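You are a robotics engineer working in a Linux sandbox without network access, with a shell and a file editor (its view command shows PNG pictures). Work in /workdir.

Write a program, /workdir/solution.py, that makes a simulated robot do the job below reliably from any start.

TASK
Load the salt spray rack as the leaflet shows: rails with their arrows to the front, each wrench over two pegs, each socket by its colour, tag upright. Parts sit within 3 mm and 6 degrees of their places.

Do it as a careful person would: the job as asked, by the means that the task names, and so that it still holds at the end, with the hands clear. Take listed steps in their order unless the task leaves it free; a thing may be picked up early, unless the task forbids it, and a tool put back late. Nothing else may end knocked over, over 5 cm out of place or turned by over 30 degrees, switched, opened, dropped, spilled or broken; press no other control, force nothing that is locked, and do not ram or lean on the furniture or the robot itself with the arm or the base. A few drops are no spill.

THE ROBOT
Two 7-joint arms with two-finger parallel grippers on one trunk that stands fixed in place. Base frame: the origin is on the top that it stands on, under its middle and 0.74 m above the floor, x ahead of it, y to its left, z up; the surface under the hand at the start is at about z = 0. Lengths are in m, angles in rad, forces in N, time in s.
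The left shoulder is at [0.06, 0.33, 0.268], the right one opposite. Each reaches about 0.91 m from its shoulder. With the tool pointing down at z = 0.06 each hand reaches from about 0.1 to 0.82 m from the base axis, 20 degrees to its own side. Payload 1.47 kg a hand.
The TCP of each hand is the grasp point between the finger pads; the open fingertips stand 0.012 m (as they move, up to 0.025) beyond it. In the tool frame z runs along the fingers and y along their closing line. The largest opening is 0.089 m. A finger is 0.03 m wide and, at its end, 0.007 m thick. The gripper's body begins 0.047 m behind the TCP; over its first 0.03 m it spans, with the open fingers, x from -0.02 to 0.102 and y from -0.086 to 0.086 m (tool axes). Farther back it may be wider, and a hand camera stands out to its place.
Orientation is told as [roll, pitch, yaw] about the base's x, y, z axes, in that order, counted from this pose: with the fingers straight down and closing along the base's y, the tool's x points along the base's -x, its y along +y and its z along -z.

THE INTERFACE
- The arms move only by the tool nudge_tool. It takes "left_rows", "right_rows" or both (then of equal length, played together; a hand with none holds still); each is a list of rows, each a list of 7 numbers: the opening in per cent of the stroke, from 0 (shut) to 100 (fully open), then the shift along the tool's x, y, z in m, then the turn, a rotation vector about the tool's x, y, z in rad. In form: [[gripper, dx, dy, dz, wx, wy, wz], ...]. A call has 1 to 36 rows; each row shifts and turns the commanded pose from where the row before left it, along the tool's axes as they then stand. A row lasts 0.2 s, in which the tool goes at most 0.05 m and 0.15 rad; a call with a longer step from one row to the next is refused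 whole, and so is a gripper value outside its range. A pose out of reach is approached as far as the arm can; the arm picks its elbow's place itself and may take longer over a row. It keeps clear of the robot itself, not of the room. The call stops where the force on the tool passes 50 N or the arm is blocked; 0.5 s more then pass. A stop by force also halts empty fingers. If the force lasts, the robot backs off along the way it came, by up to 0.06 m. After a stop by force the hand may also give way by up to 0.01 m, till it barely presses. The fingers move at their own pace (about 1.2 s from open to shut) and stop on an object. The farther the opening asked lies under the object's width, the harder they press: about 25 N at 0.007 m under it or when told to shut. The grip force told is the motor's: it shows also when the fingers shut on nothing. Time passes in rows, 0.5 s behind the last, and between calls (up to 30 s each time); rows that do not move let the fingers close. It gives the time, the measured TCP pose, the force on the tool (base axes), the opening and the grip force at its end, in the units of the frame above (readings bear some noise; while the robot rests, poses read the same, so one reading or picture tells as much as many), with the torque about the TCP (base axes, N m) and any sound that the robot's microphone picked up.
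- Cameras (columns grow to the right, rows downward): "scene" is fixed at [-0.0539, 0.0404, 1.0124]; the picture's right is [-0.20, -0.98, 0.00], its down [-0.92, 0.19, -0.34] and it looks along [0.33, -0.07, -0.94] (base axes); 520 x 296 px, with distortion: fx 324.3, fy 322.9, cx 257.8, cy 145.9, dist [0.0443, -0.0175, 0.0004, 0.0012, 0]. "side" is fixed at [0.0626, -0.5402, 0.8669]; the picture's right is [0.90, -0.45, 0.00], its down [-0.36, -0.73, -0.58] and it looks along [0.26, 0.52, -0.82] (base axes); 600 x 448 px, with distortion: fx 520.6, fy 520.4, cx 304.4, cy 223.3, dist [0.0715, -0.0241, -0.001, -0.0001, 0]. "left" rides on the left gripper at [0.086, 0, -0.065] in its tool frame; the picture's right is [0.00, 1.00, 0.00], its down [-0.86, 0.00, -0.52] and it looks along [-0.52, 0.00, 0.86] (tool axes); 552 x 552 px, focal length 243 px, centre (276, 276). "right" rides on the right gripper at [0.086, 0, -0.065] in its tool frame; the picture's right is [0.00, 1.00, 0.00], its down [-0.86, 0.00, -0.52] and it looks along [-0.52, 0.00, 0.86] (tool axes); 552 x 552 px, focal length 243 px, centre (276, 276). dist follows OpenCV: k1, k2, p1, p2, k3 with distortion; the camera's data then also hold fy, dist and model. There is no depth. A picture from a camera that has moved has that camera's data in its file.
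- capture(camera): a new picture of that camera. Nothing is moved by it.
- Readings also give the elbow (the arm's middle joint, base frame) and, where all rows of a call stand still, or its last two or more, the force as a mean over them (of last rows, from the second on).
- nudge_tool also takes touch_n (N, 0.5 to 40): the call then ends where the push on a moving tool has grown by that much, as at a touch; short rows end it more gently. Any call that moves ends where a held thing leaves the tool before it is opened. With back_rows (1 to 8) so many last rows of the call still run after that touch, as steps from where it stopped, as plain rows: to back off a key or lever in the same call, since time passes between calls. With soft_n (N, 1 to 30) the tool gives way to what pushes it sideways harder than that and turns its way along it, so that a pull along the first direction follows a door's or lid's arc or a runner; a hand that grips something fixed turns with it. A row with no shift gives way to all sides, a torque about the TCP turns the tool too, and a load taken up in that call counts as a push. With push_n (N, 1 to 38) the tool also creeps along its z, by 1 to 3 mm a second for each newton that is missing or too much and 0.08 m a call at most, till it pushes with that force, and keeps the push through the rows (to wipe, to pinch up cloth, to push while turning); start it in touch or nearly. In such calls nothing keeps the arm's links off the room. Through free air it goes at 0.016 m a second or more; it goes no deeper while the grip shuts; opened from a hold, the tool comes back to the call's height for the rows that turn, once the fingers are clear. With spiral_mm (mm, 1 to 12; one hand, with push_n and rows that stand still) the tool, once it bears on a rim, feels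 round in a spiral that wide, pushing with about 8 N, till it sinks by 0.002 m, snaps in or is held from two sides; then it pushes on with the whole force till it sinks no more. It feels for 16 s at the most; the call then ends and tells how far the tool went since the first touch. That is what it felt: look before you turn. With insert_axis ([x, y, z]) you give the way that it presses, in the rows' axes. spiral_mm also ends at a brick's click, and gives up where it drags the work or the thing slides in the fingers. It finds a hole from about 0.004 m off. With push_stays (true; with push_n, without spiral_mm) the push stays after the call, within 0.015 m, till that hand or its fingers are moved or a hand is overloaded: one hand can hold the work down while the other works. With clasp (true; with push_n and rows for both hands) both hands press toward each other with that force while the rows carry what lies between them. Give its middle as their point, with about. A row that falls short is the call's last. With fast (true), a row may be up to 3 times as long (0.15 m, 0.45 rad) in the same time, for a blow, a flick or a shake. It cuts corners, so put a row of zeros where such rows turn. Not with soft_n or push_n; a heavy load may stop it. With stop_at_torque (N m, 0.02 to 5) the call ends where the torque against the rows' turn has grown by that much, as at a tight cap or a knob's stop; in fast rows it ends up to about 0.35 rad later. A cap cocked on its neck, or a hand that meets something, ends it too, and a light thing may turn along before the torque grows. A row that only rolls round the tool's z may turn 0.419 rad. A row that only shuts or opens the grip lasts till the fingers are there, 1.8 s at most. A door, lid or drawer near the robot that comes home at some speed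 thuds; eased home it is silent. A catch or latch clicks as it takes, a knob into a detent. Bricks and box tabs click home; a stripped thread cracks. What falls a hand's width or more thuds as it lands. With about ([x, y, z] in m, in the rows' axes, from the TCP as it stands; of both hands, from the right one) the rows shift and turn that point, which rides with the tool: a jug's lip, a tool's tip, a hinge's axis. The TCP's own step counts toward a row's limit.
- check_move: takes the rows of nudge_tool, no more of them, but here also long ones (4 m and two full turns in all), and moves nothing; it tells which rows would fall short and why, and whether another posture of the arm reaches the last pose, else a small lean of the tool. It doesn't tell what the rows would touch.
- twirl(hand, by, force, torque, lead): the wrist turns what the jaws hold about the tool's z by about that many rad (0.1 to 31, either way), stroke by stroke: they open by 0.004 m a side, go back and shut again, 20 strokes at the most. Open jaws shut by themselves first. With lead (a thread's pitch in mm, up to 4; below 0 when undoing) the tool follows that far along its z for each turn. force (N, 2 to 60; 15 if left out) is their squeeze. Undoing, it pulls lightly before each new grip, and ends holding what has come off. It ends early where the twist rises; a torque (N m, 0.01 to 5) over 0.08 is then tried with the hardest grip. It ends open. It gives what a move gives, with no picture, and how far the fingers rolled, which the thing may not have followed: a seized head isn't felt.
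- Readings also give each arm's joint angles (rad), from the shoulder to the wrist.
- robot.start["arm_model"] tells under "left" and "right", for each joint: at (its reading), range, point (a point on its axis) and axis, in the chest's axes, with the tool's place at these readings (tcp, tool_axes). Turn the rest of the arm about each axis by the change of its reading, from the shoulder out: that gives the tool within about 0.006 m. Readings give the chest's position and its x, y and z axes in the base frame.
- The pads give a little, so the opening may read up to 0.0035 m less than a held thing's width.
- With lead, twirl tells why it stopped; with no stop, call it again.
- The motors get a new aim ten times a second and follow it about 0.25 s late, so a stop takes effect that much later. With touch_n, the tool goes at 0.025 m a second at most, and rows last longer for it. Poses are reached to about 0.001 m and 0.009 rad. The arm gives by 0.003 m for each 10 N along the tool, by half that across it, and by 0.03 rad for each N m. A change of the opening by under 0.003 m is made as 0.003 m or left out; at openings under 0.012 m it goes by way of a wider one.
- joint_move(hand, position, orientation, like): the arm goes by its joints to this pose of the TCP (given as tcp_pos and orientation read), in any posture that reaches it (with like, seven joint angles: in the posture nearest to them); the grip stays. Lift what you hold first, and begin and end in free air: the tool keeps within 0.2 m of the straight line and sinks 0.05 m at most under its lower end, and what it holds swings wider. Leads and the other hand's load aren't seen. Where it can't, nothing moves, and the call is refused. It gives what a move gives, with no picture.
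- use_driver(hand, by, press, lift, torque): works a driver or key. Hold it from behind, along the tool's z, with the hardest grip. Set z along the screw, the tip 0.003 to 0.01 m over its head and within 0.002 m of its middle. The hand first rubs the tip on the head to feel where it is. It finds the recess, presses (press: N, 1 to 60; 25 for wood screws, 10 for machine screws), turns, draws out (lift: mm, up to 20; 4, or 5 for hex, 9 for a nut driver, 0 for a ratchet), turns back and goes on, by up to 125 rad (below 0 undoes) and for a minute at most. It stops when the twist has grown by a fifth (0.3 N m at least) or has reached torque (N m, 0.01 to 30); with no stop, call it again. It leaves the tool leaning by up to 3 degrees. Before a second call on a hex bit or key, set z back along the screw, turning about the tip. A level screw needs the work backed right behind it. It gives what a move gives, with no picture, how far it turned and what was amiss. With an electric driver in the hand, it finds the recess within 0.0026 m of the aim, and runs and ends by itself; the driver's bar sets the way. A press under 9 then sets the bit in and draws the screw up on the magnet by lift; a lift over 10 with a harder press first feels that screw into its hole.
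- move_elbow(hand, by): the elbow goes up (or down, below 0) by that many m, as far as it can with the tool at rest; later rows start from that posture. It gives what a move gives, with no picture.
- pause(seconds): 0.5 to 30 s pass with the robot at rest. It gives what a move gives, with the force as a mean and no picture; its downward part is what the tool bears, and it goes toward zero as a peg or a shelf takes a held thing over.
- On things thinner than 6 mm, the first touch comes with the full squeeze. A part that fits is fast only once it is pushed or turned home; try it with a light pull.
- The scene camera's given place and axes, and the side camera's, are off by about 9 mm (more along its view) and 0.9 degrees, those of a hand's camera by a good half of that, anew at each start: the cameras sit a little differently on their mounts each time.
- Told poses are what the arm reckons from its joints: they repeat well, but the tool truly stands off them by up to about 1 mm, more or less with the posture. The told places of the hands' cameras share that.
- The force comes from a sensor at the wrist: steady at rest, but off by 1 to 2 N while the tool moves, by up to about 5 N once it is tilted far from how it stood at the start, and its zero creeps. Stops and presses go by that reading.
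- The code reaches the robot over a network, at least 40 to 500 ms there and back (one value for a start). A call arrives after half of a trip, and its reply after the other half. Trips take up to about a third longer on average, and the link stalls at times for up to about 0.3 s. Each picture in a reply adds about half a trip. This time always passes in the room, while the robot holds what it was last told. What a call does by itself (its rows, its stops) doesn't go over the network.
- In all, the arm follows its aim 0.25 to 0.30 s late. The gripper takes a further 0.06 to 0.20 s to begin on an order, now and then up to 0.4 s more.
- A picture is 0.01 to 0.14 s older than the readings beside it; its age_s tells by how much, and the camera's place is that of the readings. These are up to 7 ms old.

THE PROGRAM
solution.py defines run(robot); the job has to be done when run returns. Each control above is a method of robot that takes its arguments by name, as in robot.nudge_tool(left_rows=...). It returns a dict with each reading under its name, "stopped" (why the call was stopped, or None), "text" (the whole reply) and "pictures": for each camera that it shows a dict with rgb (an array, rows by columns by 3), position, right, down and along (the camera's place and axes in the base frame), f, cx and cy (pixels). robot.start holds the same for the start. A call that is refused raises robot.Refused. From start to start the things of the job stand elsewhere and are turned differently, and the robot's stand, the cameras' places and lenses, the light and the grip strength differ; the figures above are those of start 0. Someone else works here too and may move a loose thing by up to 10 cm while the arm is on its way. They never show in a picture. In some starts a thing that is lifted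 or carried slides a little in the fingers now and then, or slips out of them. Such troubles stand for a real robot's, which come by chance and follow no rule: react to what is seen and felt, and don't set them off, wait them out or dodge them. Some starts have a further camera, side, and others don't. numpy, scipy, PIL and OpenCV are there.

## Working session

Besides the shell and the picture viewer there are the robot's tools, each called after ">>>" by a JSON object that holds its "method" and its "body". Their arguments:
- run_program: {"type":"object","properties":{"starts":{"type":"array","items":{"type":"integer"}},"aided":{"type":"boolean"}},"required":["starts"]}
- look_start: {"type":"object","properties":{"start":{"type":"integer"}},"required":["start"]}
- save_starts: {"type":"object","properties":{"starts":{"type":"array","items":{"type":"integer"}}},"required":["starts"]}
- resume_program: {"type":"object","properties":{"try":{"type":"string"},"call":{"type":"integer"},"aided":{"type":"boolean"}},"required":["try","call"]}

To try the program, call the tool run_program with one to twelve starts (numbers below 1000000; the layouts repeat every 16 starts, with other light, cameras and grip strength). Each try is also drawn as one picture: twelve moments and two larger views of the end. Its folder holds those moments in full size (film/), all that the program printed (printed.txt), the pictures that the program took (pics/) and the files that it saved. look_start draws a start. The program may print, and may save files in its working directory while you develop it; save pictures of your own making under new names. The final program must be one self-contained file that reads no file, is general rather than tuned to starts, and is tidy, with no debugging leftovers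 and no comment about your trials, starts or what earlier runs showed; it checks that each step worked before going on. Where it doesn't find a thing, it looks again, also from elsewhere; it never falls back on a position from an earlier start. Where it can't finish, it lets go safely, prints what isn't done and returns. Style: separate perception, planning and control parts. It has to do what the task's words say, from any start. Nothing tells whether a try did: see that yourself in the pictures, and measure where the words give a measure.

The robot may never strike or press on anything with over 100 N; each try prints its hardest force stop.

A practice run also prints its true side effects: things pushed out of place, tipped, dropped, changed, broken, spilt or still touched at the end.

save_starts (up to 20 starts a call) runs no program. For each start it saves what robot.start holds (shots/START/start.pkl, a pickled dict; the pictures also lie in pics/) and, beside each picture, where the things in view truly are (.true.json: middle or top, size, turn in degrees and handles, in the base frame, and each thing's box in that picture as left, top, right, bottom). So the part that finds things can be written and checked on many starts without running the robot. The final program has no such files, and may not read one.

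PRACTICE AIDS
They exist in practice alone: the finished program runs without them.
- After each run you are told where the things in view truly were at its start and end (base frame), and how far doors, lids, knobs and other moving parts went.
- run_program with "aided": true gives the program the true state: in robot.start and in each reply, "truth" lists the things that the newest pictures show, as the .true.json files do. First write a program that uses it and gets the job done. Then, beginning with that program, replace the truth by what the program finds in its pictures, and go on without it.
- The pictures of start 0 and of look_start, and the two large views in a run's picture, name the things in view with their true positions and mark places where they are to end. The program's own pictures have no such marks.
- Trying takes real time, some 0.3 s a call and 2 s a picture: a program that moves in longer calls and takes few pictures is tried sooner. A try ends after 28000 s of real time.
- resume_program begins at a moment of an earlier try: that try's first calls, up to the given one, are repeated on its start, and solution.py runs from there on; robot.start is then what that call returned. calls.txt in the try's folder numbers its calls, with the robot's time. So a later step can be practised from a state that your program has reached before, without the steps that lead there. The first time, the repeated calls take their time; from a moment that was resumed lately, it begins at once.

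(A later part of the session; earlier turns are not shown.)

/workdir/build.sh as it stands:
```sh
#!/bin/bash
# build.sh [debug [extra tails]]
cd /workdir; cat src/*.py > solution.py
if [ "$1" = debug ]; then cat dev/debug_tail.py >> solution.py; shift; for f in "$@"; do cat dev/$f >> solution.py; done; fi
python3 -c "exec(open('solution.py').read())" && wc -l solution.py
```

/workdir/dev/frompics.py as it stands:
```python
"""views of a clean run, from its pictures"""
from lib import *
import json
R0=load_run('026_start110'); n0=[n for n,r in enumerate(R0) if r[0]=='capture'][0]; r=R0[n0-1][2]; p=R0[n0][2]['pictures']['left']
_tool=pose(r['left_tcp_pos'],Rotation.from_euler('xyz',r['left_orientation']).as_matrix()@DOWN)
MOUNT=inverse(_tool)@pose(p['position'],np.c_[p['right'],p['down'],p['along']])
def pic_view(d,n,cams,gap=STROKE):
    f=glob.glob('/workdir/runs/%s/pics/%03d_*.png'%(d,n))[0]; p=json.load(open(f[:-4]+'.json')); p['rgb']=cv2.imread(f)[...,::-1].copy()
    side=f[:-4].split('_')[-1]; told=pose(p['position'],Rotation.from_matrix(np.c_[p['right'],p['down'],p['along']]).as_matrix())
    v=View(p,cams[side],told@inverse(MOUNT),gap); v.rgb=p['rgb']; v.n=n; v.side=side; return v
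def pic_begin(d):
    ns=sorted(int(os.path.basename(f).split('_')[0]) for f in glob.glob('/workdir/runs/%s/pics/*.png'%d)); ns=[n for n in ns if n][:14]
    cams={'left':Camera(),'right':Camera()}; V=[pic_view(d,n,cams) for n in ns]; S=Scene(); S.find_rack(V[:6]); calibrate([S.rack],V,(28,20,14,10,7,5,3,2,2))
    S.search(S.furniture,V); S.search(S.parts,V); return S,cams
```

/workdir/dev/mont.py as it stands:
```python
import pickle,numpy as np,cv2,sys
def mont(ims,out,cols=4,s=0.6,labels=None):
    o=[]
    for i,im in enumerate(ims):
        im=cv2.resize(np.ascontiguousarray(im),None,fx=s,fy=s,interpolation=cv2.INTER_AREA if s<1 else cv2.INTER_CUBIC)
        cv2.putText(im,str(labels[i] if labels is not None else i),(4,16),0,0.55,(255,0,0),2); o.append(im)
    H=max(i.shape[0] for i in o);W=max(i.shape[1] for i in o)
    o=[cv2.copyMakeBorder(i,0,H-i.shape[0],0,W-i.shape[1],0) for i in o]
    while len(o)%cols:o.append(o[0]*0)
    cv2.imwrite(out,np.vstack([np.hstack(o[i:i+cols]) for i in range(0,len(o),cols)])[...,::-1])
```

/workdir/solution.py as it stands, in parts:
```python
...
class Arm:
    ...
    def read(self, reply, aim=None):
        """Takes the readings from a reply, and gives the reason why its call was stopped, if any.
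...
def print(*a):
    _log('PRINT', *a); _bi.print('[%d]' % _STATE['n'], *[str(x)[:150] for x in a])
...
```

View /workdir/v/a.png

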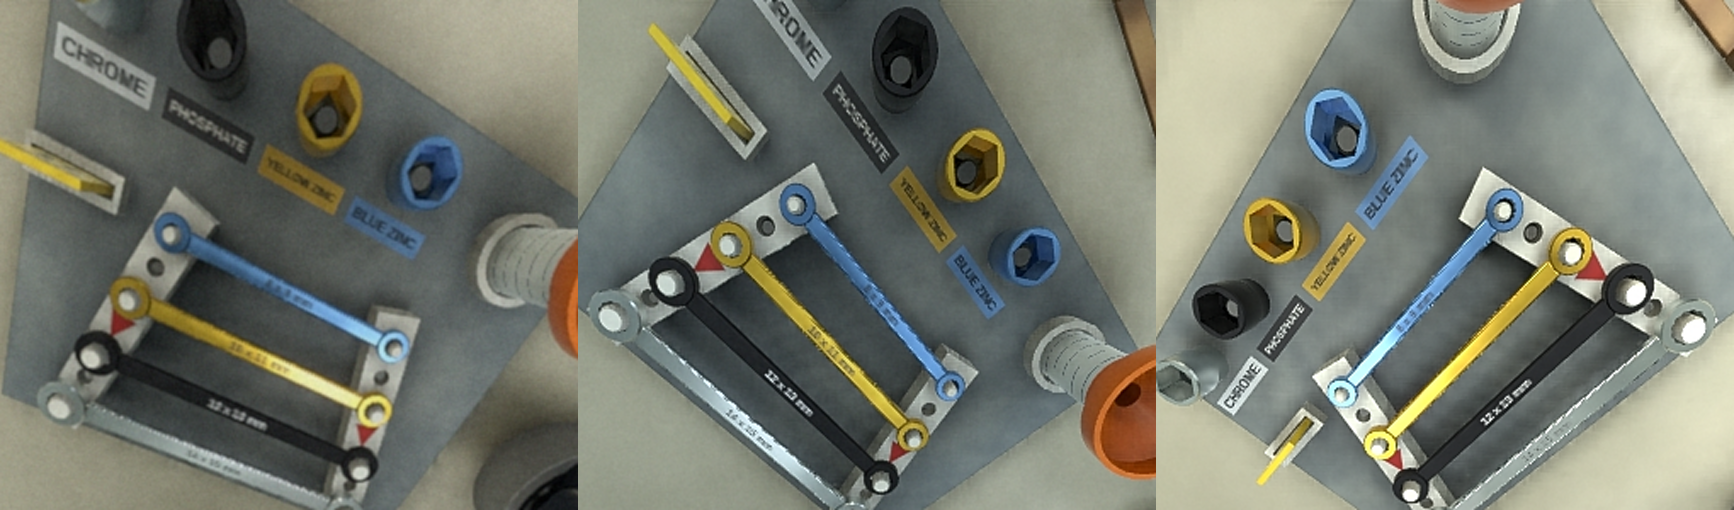

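```bash
cd /workdir; ./build.sh; awk 'length>120{print FILENAME": "FNR}' solution.py; grep -n -i "debug\|trial\|start [0-9]\|open(" solution.py | head; python3 - <<'E'
import ast,re,collections
s=open('/workdir/solution.py').read(); t=ast.parse(s)
names=collections.Counter(re.findall(r'[A-Za-z_]\w*',s))
defs=[n.name for n in ast.walk(t) if isinstance(n,(ast.FunctionDef,ast.ClassDef))]+[x.id for n in t.body if isinstance(n,ast.Assign) for tg in n.targets for x in ast.walk(tg) if isinstance(x,ast.Name)]+[a.asname or a.name for n in t.body if isinstance(n,(ast.Import,ast.ImportFrom)) for a in n.names]
print([d for d in defs if names[d]<2])
E
sed -n 1,21p solution.py; cp solution.py clean_034.py; rm -rf src_v8; cp -r src src_v8
```

```text
2118 solution.py
['run']
"""Loads the salt spray rack as its leaflet shows.

The file has four parts: geometry (poses and the shapes of the things), perception (finding
those shapes in the hand cameras' pictures), planning (grasps and arm postures) and control
(the moves, each one checked before the next).
"""
import copy
import itertools
from contextlib import suppress
from dataclasses import dataclass, field, replace
from functools import cache, cached_property, lru_cache

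import cv2
import numpy as np
from scipy.spatial import KDTree
from scipy.spatial.transform import Rotation

MM = 1e-3
DEG = np.pi / 180
X, Y, Z = np.eye(3)
DOWN = np.diag([-1.0, 1.0, -1.0])       # upside down: the tool's axes at roll, pitch and yaw 0
```

>>> {"method": "run_program", "body": {"starts": [138,139,140,141,142,143]}}

```text
start 138: the program ran to its end; ended at 620 s after 310 calls; force stops 0; side effects: none; picture: runs/034_start138/film.png
truly, at the start (base frame, m): rack base middle [0.293, 0.09, 0.017], turned -90.0 degrees; peg rail middle [0.4, 0.291, 0.018], turned -99.0 degrees; peg rail middle [0.471, 0.346, 0.018], turned -85.0 degrees; silver ring wrench middle [0.321, -0.183, 0.017], turned 8.0 degrees; silver test socket middle [0.139, 0.235, 0.019], turned 122.0 degrees; black ring wrench middle [0.311, -0.103, 0.017], turned 8.0 degrees; black test socket middle [0.285, 0.291, 0.019], turned -73.0 degrees; gold ring wrench middle [0.327, -0.222, 0.017], turned 8.0 degrees; gold test socket middle [0.222, 0.302, 0.019], turned 34.0 degrees; blue ring wrench middle [0.316, -0.143, 0.017], turned 8.0 degrees; blue test socket middle [0.265, 0.357, 0.019], turned -89.0 degrees; collector tube middle [0.338, 0.51, 0.038], turned 160.0 degrees; fog funnel middle [0.155, 0.467, 0.023], turned -14.0 degrees; batch tag middle [0.452, 0.43, 0.029], turned -92.0 degrees; tag holder middle [0.452, 0.43, 0.009], turned -92.0 degrees; leaflet middle [0.584, 0.081, 0.133], turned -90.0 degrees
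truly, at the end (base frame, m): rack base middle [0.292, 0.091, 0.017], turned -90.0 degrees; peg rail middle [0.257, 0.166, 0.032], turned -106.0 degrees; peg rail middle [0.256, 0.016, 0.032], turned -74.0 degrees; silver ring wrench middle [0.204, 0.091, 0.041], turned -90.0 degrees; silver test socket middle [0.378, 0.203, 0.033], turned 154.0 degrees; black ring wrench middle [0.24, 0.091, 0.04], turned -90.0 degrees; black test socket middle [0.378, 0.155, 0.033], turned -81.0 degrees; gold ring wrench middle [0.275, 0.091, 0.04], turned -90.0 degrees; gold test socket middle [0.377, 0.107, 0.033], turned 29.0 degrees; blue ring wrench middle [0.31, 0.09, 0.04], turned -91.0 degrees; blue test socket middle [0.378, 0.058, 0.033], turned -141.0 degrees; collector tube middle [0.371, -0.008, 0.052], turned -171.0 degrees; fog funnel middle [0.371, -0.007, 0.096], turned -29.0 degrees; batch tag middle [0.313, 0.203, 0.037], turned -90.0 degrees; stem thermometer middle [0.287, -0.35, 0.069], turned -90.0 degrees; air pipe middle [0.345, -0.35, 0.077], turned -90.0 degrees
The rack is loaded.

start 139: the program ran to its end; ended at 682 s after 336 calls; force stops 0; side effects: none; picture: runs/034_start139/film.png
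truly, at the start (base frame, m): rack base middle [0.415, 0.003, 0.017], turned -88.0 degrees; peg rail middle [0.445, 0.2, 0.018], turned -92.0 degrees; peg rail middle [0.475, 0.261, 0.018], turned -89.0 degrees; silver ring wrench middle [0.447, -0.275, 0.017], turned 18.0 degrees; silver test socket middle [0.201, 0.232, 0.019], turned -92.0 degrees; black ring wrench middle [0.423, -0.199, 0.017], turned 18.0 degrees; black test socket middle [0.335, 0.195, 0.019], turned -88.0 degrees; gold ring wrench middle [0.459, -0.313, 0.017], turned 18.0 degrees; gold test socket middle [0.284, 0.252, 0.019], turned 78.0 degrees; blue ring wrench middle [0.435, -0.237, 0.017], turned 18.0 degrees; blue test socket middle [0.338, 0.242, 0.019], turned -78.0 degrees; collector tube middle [0.514, 0.331, 0.038], turned 94.0 degrees; fog funnel middle [0.142, 0.06, 0.023], turned -158.0 degrees; batch tag middle [0.436, 0.348, 0.029], turned -103.0 degrees; stem thermometer middle [0.337, -0.45, 0.069], turned -90.0 degrees; air pipe middle [0.395, -0.45, 0.077], turned -90.0 degrees
truly, at the end (base frame, m): rack base middle [0.415, 0.003, 0.017], turned -88.0 degrees; peg rail middle [0.377, 0.076, 0.032], turned -104.0 degrees; peg rail middle [0.383, -0.074, 0.032], turned -72.0 degrees; silver ring wrench middle [0.327, -0.001, 0.041], turned -88.0 degrees; silver test socket middle [0.496, 0.118, 0.033], turned -94.0 degrees; black ring wrench middle [0.362, 0.0, 0.04], turned -88.0 degrees; black test socket middle [0.498, 0.069, 0.033], turned -78.0 degrees; gold ring wrench middle [0.398, 0.002, 0.04], turned -88.0 degrees; gold test socket middle [0.5, 0.022, 0.033], turned 98.0 degrees; blue ring wrench middle [0.433, 0.003, 0.04], turned -88.0 degrees; blue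 test socket middle [0.502, -0.026, 0.033], turned -80.0 degrees; collector tube middle [0.497, -0.092, 0.052], turned 95.0 degrees; fog funnel middle [0.498, -0.093, 0.096], turned -142.0 degrees; batch tag middle [0.431, 0.116, 0.037], turned -87.0 degrees; stem thermometer middle [0.337, -0.45, 0.069], turned -90.0 degrees; air pipe middle [0.395, -0.45, 0.077], turned -90.0 degrees
Trying again: the part has slipped out of the right hand.
The rack is loaded.

start 140: the program ran to its end; ended at 623 s after 305 calls; force stops 0; side effects: none; picture: runs/034_start140/film.png
truly, at the start (base frame, m): rack base middle [0.328, 0.0, 0.017], turned -89.0 degrees; peg rail middle [0.415, 0.201, 0.018], turned -91.0 degrees; peg rail middle [0.4, 0.24, 0.018], turned -90.0 degrees; silver ring wrench middle [0.298, -0.285, 0.017], turned -6.0 degrees; silver test socket middle [0.176, 0.199, 0.019], turned 168.0 degrees; black ring wrench middle [0.306, -0.205, 0.017], turned -6.0 degrees; black test socket middle [0.288, 0.188, 0.019], turned -16.0 degrees; gold ring wrench middle [0.295, -0.324, 0.017], turned -6.0 degrees; gold test socket middle [0.237, 0.208, 0.019], turned -101.0 degrees; blue ring wrench middle [0.302, -0.245, 0.017], turned -6.0 degrees; blue test socket middle [0.287, 0.242, 0.019], turned -89.0 degrees; collector tube middle [0.162, 0.267, 0.038], turned -178.0 degrees; fog funnel middle [0.565, 0.291, 0.023], turned -4.0 degrees; batch tag middle [0.4, 0.334, 0.029], turned -92.0 degrees; tag holder middle [0.4, 0.334, 0.009], turned -92.0 degrees; funnel holder middle [0.31, 0.315, 0.012], turned -90.0 degrees
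truly, at the end (base frame, m): rack base middle [0.328, 0.0, 0.017], turned -89.0 degrees; peg rail middle [0.292, 0.074, 0.032], turned -105.0 degrees; peg rail middle [0.294, -0.076, 0.032], turned -73.0 degrees; silver ring wrench middle [0.241, -0.002, 0.041], turned -89.0 degrees; silver test socket middle [0.412, 0.113, 0.033], turned 143.0 degrees; black ring wrench middle [0.276, -0.001, 0.04], turned -89.0 degrees; black test socket middle [0.413, 0.064, 0.033], turned -35.0 degrees; gold ring wrench middle [0.311, -0.001, 0.04], turned -89.0 degrees; gold test socket middle [0.414, 0.017, 0.033], turned -79.0 degrees; blue ring wrench middle [0.347, 0.0, 0.04], turned -89.0 degrees; blue test socket middle [0.415, -0.031, 0.033], turned -84.0 degrees; collector tube middle [0.409, -0.098, 0.052], turned -144.0 degrees; fog funnel middle [0.409, -0.098, 0.096], turned -18.0 degrees; batch tag middle [0.347, 0.112, 0.037], turned -90.0 degrees; stem thermometer middle [0.287, -0.45, 0.069], turned -90.0 degrees; air pipe middle [0.345, -0.45, 0.077], turned -90.0 degrees
The rack is loaded.

start 141: the program ran to its end; ended at 1161 s after 422 calls; force stops 0; side effects: none; picture: runs/034_start141/film.png
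truly, at the start (base frame, m): rack base middle [0.363, -0.152, 0.017], turned 91.0 degrees; peg rail middle [0.401, 0.021, 0.018], turned -91.0 degrees; peg rail middle [0.417, 0.094, 0.018], turned -79.0 degrees; silver ring wrench middle [0.253, -0.433, 0.017], turned 8.0 degrees; silver test socket middle [0.198, 0.094, 0.019], turned -72.0 degrees; black ring wrench middle [0.241, -0.354, 0.017], turned 8.0 degrees; black test socket middle [0.281, 0.042, 0.019], turned -52.0 degrees; gold ring wrench middle [0.258, -0.473, 0.017], turned 8.0 degrees; gold test socket middle [0.198, -0.064, 0.019], turned -62.0 degrees; blue ring wrench middle [0.247, -0.394, 0.017], turned 8.0 degrees; blue test socket middle [0.215, 0.035, 0.019], turned -84.0 degrees; collector tube middle [0.035, 0.195, 0.038], turned -128.0 degrees; fog funnel middle [0.27, 0.237, 0.023], turned -139.0 degrees; batch tag middle [0.426, 0.208, 0.029], turned -71.0 degrees; leaflet middle [0.607, -0.135, 0.133], turned -88.0 degrees; tag holder middle [0.426, 0.208, 0.009], turned -71.0 degrees
truly, at the end (base frame, m): rack base middle [0.363, -0.152, 0.017], turned 91.0 degrees; peg rail middle [0.399, -0.226, 0.032], turned 75.0 degrees; peg rail middle [0.397, -0.076, 0.032], turned 107.0 degrees; silver ring wrench middle [0.451, -0.152, 0.041], turned 91.0 degrees; silver test socket middle [0.28, -0.265, 0.033], turned -81.0 degrees; black ring wrench middle [0.416, -0.151, 0.04], turned 91.0 degrees; black test socket middle [0.279, -0.217, 0.033], turned 69.0 degrees; gold ring wrench middle [0.38, -0.151, 0.04], turned 91.0 degrees; gold test socket middle [0.278, -0.169, 0.033], turned -28.0 degrees; blue ring wrench middle [0.346, -0.152, 0.04], turned 91.0 degrees; blue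 test socket middle [0.278, -0.122, 0.033], turned -98.0 degrees; collector tube middle [0.283, -0.055, 0.052], turned -128.0 degrees; fog funnel middle [0.283, -0.055, 0.096], turned -138.0 degrees; batch tag middle [0.345, -0.266, 0.037], turned -89.0 degrees; stem thermometer middle [0.287, -0.6, 0.069], turned -90.0 degrees; air pipe middle [0.345, -0.6, 0.077], turned -90.0 degrees
Trying again: the silver wrench is not as it was in the hand.
Trying again: the part has slipped out of the right hand.
The rack is loaded.

start 142: the program ran to its end; ended at 745 s after 335 calls; force stops 0; side effects: none; picture: runs/034_start142/film.png
truly, at the start (base frame, m): rack base middle [0.301, -0.006, 0.017], turned -92.0 degrees; peg rail middle [0.438, 0.199, 0.018], turned -90.0 degrees; peg rail middle [0.4, 0.24, 0.018], turned -90.0 degrees; silver ring wrench middle [0.283, -0.288, 0.017], turned -6.0 degrees; silver test socket middle [0.12, 0.158, 0.019], turned -163.0 degrees; black ring wrench middle [0.292, -0.209, 0.017], turned -6.0 degrees; black test socket middle [0.274, 0.171, 0.019], turned -134.0 degrees; gold ring wrench middle [0.279, -0.328, 0.017], turned -6.0 degrees; gold test socket middle [0.224, 0.18, 0.019], turned -102.0 degrees; blue ring wrench middle [0.288, -0.249, 0.017], turned -6.0 degrees; blue test socket middle [0.229, 0.249, 0.019], turned -60.0 degrees; collector tube middle [0.581, 0.258, 0.038], turned 48.0 degrees; fog funnel middle [0.281, 0.433, 0.023], turned 88.0 degrees; batch tag middle [0.39, 0.325, 0.029], turned -92.0 degrees; leaflet middle [0.543, -0.058, 0.133], turned -91.0 degrees; tag holder middle [0.39, 0.325, 0.009], turned -92.0 degrees
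truly, at the end (base frame, m): rack base middle [0.301, -0.006, 0.017], turned -92.0 degrees; peg rail middle [0.263, -0.079, 0.032], turned -76.0 degrees; peg rail middle [0.268, 0.071, 0.032], turned -108.0 degrees; silver ring wrench middle [0.214, -0.002, 0.041], turned -92.0 degrees; silver test socket middle [0.39, 0.104, 0.033], turned -152.0 degrees; black ring wrench middle [0.249, -0.004, 0.04], turned -92.0 degrees; black test socket middle [0.388, 0.054, 0.033], turned -152.0 degrees; gold ring wrench middle [0.284, -0.005, 0.04], turned -92.0 degrees; gold test socket middle [0.387, 0.007, 0.033], turned -85.0 degrees; blue ring wrench middle [0.319, -0.005, 0.04], turned -92.0 degrees; blue test socket middle [0.385, -0.041, 0.033], turned -93.0 degrees; collector tube middle [0.376, -0.107, 0.052], turned 46.0 degrees; fog funnel middle [0.377, -0.106, 0.096], turned 86.0 degrees; batch tag middle [0.325, 0.106, 0.037], turned -92.0 degrees; stem thermometer middle [0.287, -0.45, 0.069], turned -90.0 degrees; air pipe middle [0.345, -0.45, 0.077], turned -90.0 degrees
The rack is loaded.

start 143: the program ran to its end; ended at 694 s after 309 calls; force stops 0; side effects: none; picture: runs/034_start143/film.png
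truly, at the start (base frame, m): rack base middle [0.36, 0.037, 0.017], turned 90.0 degrees; peg rail middle [0.401, 0.212, 0.018], turned -91.0 degrees; peg rail middle [0.402, 0.296, 0.018], turned -76.0 degrees; silver ring wrench middle [0.33, -0.228, 0.017], turned 6.0 degrees; silver test socket middle [0.224, 0.277, 0.019], turned -79.0 degrees; black ring wrench middle [0.321, -0.149, 0.017], turned 6.0 degrees; black test socket middle [0.284, 0.217, 0.019], turned -71.0 degrees; gold ring wrench middle [0.334, -0.268, 0.017], turned 6.0 degrees; gold test socket middle [0.226, 0.22, 0.019], turned -141.0 degrees; blue ring wrench middle [0.325, -0.188, 0.017], turned 6.0 degrees; blue test socket middle [0.291, 0.271, 0.019], turned -97.0 degrees; collector tube middle [0.441, 0.46, 0.038], turned 67.0 degrees; fog funnel middle [0.089, 0.095, 0.023], turned 162.0 degrees; batch tag middle [0.41, 0.382, 0.029], turned -101.0 degrees; immersion heater middle [0.403, -0.4, 0.08], turned -90.0 degrees; air pipe middle [0.345, -0.4, 0.077], turned -90.0 degrees
truly, at the end (base frame, m): rack base middle [0.358, 0.037, 0.017], turned 90.0 degrees; peg rail middle [0.394, -0.037, 0.032], turned 74.0 degrees; peg rail middle [0.394, 0.112, 0.032], turned 106.0 degrees; silver ring wrench middle [0.447, 0.038, 0.041], turned 90.0 degrees; silver test socket middle [0.274, -0.075, 0.033], turned -95.0 degrees; black ring wrench middle [0.412, 0.038, 0.04], turned 90.0 degrees; black test socket middle [0.273, -0.028, 0.033], turned -81.0 degrees; gold ring wrench middle [0.376, 0.037, 0.04], turned 90.0 degrees; gold test socket middle [0.273, 0.022, 0.033], turned -150.0 degrees; blue ring wrench middle [0.342, 0.038, 0.04], turned 90.0 degrees; blue test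 socket middle [0.272, 0.069, 0.033], turned -80.0 degrees; collector tube middle [0.281, 0.135, 0.052], turned 111.0 degrees; fog funnel middle [0.281, 0.136, 0.096], turned 162.0 degrees; batch tag middle [0.338, -0.075, 0.037], turned -90.0 degrees; stem thermometer middle [0.287, -0.4, 0.069], turned -90.0 degrees; air pipe middle [0.345, -0.4, 0.077], turned -90.0 degrees
The rack is loaded.
```

```bash
cd /workdir/dev; cat final_meas.py; head -c 900 ends028.txt; echo; ls ../runs/034_start141; cat flips.py
```

```text
import sys, numpy as np
# one line per try: start; rack x y yaw; rail1 x y z yaw; rail2; silver wr; silver so; black wr; black so; gold wr; gold so; blue wr; blue so; tube; funnel; tag
c = np.cos(np.radians(15.9))
W = dict(blue=54.7, gold=18.25, black=-18.2, silver=-54.6)
S = dict(silver=0, black=1, gold=2, blue=3)
names = ['rail', 'rail'] + [f'{k} {t}' for k in ('silver', 'black', 'gold', 'blue') for t in ('wrench', 'socket')] + ['tube', 'funnel', 'tag']
for line in open(sys.argv[1]):
    if not line.strip(): continue
    p = [[float(v) for v in s.split()] for s in line.split(';')]
    start, rack = int(p[0][0]), p[1]
    a = np.radians(rack[2]); R = np.array([[np.cos(a), np.sin(a)], [-np.sin(a), np.cos(a)]])
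    worst = (0, ''); wa = (0, ''); wz = (0, '')
    for n, q in zip(names, p[2:]):
        xy = R @ (np.array(q[:2]) - rack[:2]) * 1000
        yaw = (q[3] - rack[2] + 180) % 360 - 180
        if n == 'rail':
            s = np.sign(xy[0]); t = (75.2 * s, -35.55); da = yaw - 15.9 * s; z = .032
        elif 'wrench' in n:
            t = (0, -35.55 + W[n.split()[0]] * c); da = yaw; z = .0403
        elif 'socket' in n:
            t = (-112 + 48 * S[n.split()[0]], 85.2); da = 0; z = .033
        elif n == 'tag':
            t = (-113.3, 20.1); da = (yaw + 90) % 180 - 90; z = .037
        else:
            t = (98.2, 78.3); da = 0; z = .052 if n == 'tube' else .096
        d = np.linalg.norm(xy - t)
        worst = max(worst, (d, n)); wa = max(wa, (abs(da), n)); wz = max(wz, (abs(q[2] - z) * 1000, n))
    print(start, 'worst offset %.1f mm (%s), turn %.1f deg (%s), height %.1f mm (%s)' % (*worst, *wa, *wz))
126; .301 -.006 -92; .263 -.079 .032 -76; .268 .071 .032 -108; .213 -.002 .041 -92; .389 .103 .033 0; .249 -.004 .04 -92; .389 .054 .033 0; .283 -.006 .04 -92; .387 .007 .033 0; .318 -.007 .04 -92; .385 -.042 .033 0; .376 -.107 .052 0; .376 -.107 .096 0; .325 .107 .037 -92
127; .358 .039 89; .393 -.037 .032 74; .394 .113 .032 106; .446 .038 .041 89; .273 -.073 .033 0; .41 .038 .04 90; .273 -.025 .033 0; .376 .039 .04 90; .273 .025 .033 0; .342 .038 .04 89; .274 .071 .033 0; .282 .137 .052 0; .281 .136 .096 0; .336 -.074 .037 -90
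128; .229 -.024 -179; .304 .013 .032 165; .153 .012 .032 -163; .228 .065 .041 -180; .343 -.108 .033 0; .228 .03 .04 -180; .295 -.108 .033 0; .23 -.005 .04 -179; .246 -.109 .033 0; .23 -.04 .04 -179; .199 -.109 .033 0; .132 -.102 .052 0; .133 -.103 .096 0; .342 -.043 .037 1
129; .297 -.105 10; .229 -.154 .032 -6; .377 -.127 .032 25; .313 -.192 .041 10; .172 -.041 
calls.txt
film
film.png
pics
printed.txt
solution.py
from frompics import *
D={}
for f in 'ABCDEF': D.update(pickle.load(open('wr%s.pkl'%f,'rb')))
CAM={d:e['cams'] for (d,n),e in D.items()}
ims=[];lab=[]
runs=sorted(os.path.basename(d) for d in glob.glob('/workdir/runs/02*'))
hit=[d for d in runs if any(k in open('/workdir/runs/%s/printed.txt'%d).read() for k in ('slipped','left the tool','not as it was'))]
print(len(runs),len(hit))
for d in hit:
    ns=sorted(int(os.path.basename(f).split('_')[0]) for f in glob.glob('/workdir/runs/%s/pics/*.png'%d))
    cams={k:Camera(c,list(t)) for k,(c,t) in CAM[d].items()} if d in CAM else {'left':Camera(),'right':Camera()}
    if d not in CAM: [pic_view(d,n,cams) for n in ns[4:18] if n]
    V=[pic_view(d,n,cams) for n in ns[-3:]]
    S=Scene(); S.find_rack(V)
    if S.rack.lost: print(d,'no rack'); continue
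    v=V[1]; Q=apply(S.rack.pose,np.array([(-45,30,43),(45,30,43),(45,-100,43),(-45,-100,43)])*MM)
    H=cv2.getPerspectiveTransform(np.float32(v.project(Q)),np.float32([(0,0),(180,0),(180,260),(0,260)]))
    ims.append(cv2.warpPerspective(v.rgb,H,(180,260),flags=cv2.INTER_CUBIC)); lab.append(d[:3]+d[9:])
mont(ims,'/workdir/v/a.png',8,1.0,lab)
```

View /workdir/runs/034_start141/film.png

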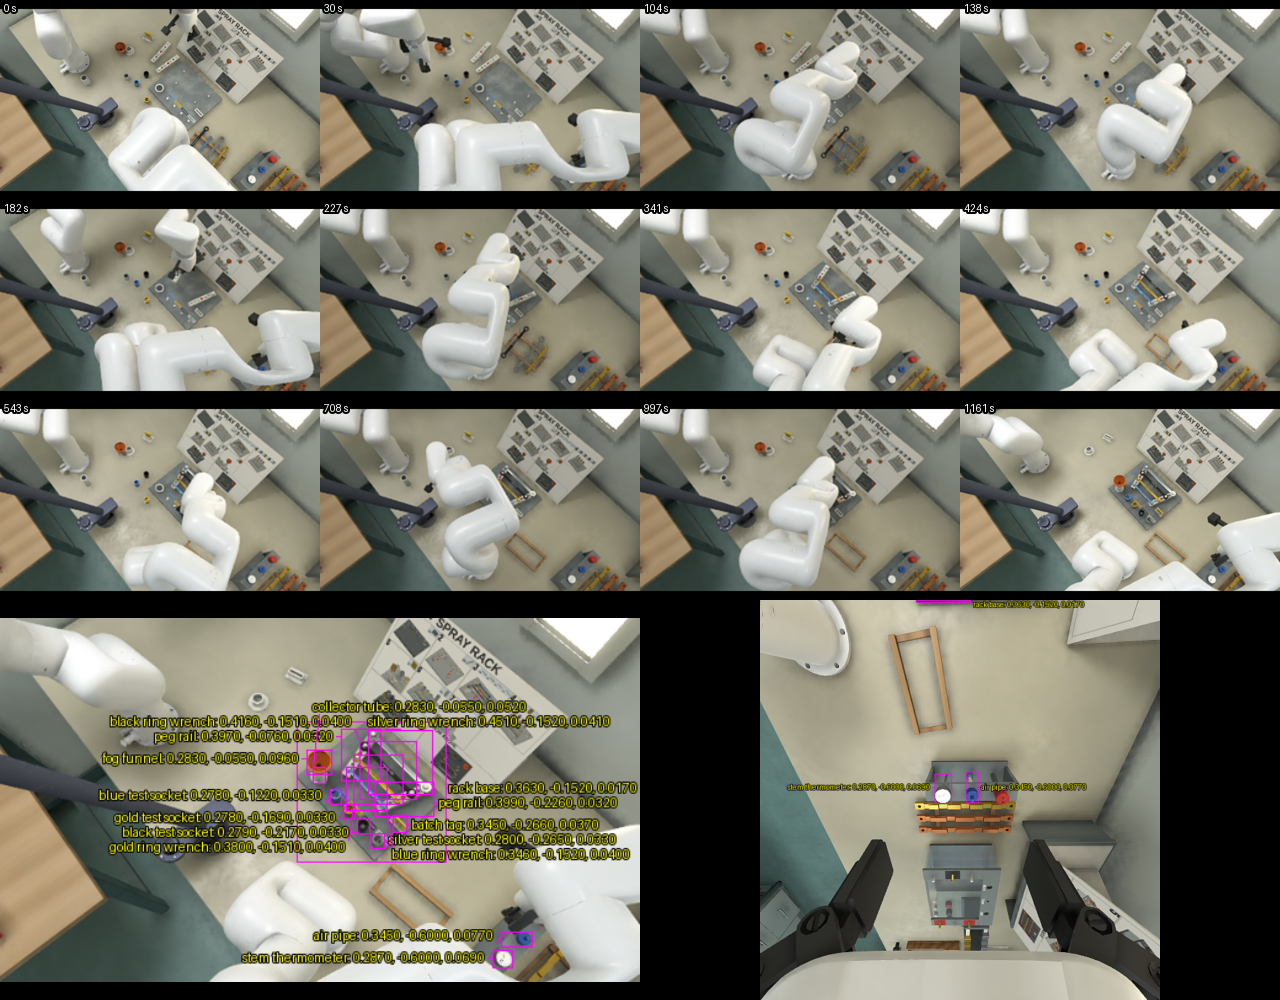

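```bash
cd /workdir/dev; export OMP_NUM_THREADS=1; cat > ends034.txt <<'E'
138; .292 .091 -90; .257 .166 .032 -106; .256 .016 .032 -74; .204 .091 .041 -90; .378 .203 .033 0; .24 .091 .04 -90; .378 .155 .033 0; .275 .091 .04 -90; .377 .107 .033 0; .31 .09 .04 -91; .378 .058 .033 0; .371 -.008 .052 0; .371 -.007 .096 0; .313 .203 .037 -90
139; .415 .003 -88; .377 .076 .032 -104; .383 -.074 .032 -72; .327 -.001 .041 -88; .496 .118 .033 0; .362 0 .04 -88; .498 .069 .033 0; .398 .002 .04 -88; .5 .022 .033 0; .433 .003 .04 -88; .502 -.026 .033 0; .497 -.092 .052 0; .498 -.093 .096 0; .431 .116 .037 -87
140; .328 0 -89; .292 .074 .032 -105; .294 -.076 .032 -73; .241 -.002 .041 -89; .412 .113 .033 0; .276 -.001 .04 -89; .413 .064 .033 0; .311 -.001 .04 -89; .414 .017 .033 0; .347 0 .04 -89; .415 -.031 .033 0; .409 -.098 .052 0; .409 -.098 .096 0; .347 .112 .037 -90
141; .363 -.152 91; .399 -.226 .032 75; .397 -.076 .032 107; .451 -.152 .041 91; .28 -.265 .033 0; .416 -.151 .04 91; .279 -.217 .033 0; .38 -.151 .04 91; .278 -.169 .033 0; .346 -.152 .04 91; .278 -.122 .033 0; .283 -.055 .052 0; .283 -.055 .096 0; .345 -.266 .037 -89
142; .301 -.006 -92; .263 -.079 .032 -76; .268 .071 .032 -108; .214 -.002 .041 -92; .39 .104 .033 0; .249 -.004 .04 -92; .388 .054 .033 0; .284 -.005 .04 -92; .387 .007 .033 0; .319 -.005 .04 -92; .385 -.041 .033 0; .376 -.107 .052 0; .377 -.106 .096 0; .325 .106 .037 -92
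143; .358 .037 90; .394 -.037 .032 74; .394 .112 .032 106; .447 .038 .041 90; .274 -.075 .033 0; .412 .038 .04 90; .273 -.028 .033 0; .376 .037 .04 90; .273 .022 .033 0; .342 .038 .04 90; .272 .069 .033 0; .281 .135 .052 0; .281 .136 .096 0; .338 -.075 .037 -90
E
python3 final_meas.py ends034.txt; cat > endv.py <<'E'
import glob,cv2,numpy as np,os,sys
from mont import mont
ds=sorted(glob.glob('/workdir/runs/%s_start*'%sys.argv[1])); ims=[]
for d in ds:
    fs=sorted(glob.glob(d+'/pics/*.png'),key=lambda f:int(os.path.basename(f).split('_')[0]))
    ims.append(cv2.imread(fs[-2])[0:350,80:470,::-1])
mont(ims,'/workdir/v/a.png',3,1.45,[d[-3:] for d in ds])
E
python3 endv.py 034
```

```text
138 worst offset 1.6 mm (tag), turn 1.0 deg (blue wrench), height 0.7 mm (silver wrench)
139 worst offset 1.4 mm (funnel), turn 1.0 deg (tag), height 0.7 mm (silver wrench)
140 worst offset 2.0 mm (blue wrench), turn 1.0 deg (tag), height 0.7 mm (silver wrench)
141 worst offset 1.5 mm (silver wrench), turn 0.1 deg (rail), height 0.7 mm (silver wrench)
142 worst offset 1.9 mm (blue wrench), turn 0.1 deg (rail), height 0.7 mm (silver wrench)
143 worst offset 1.5 mm (funnel), turn 0.1 deg (rail), height 0.7 mm (silver wrench)
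```

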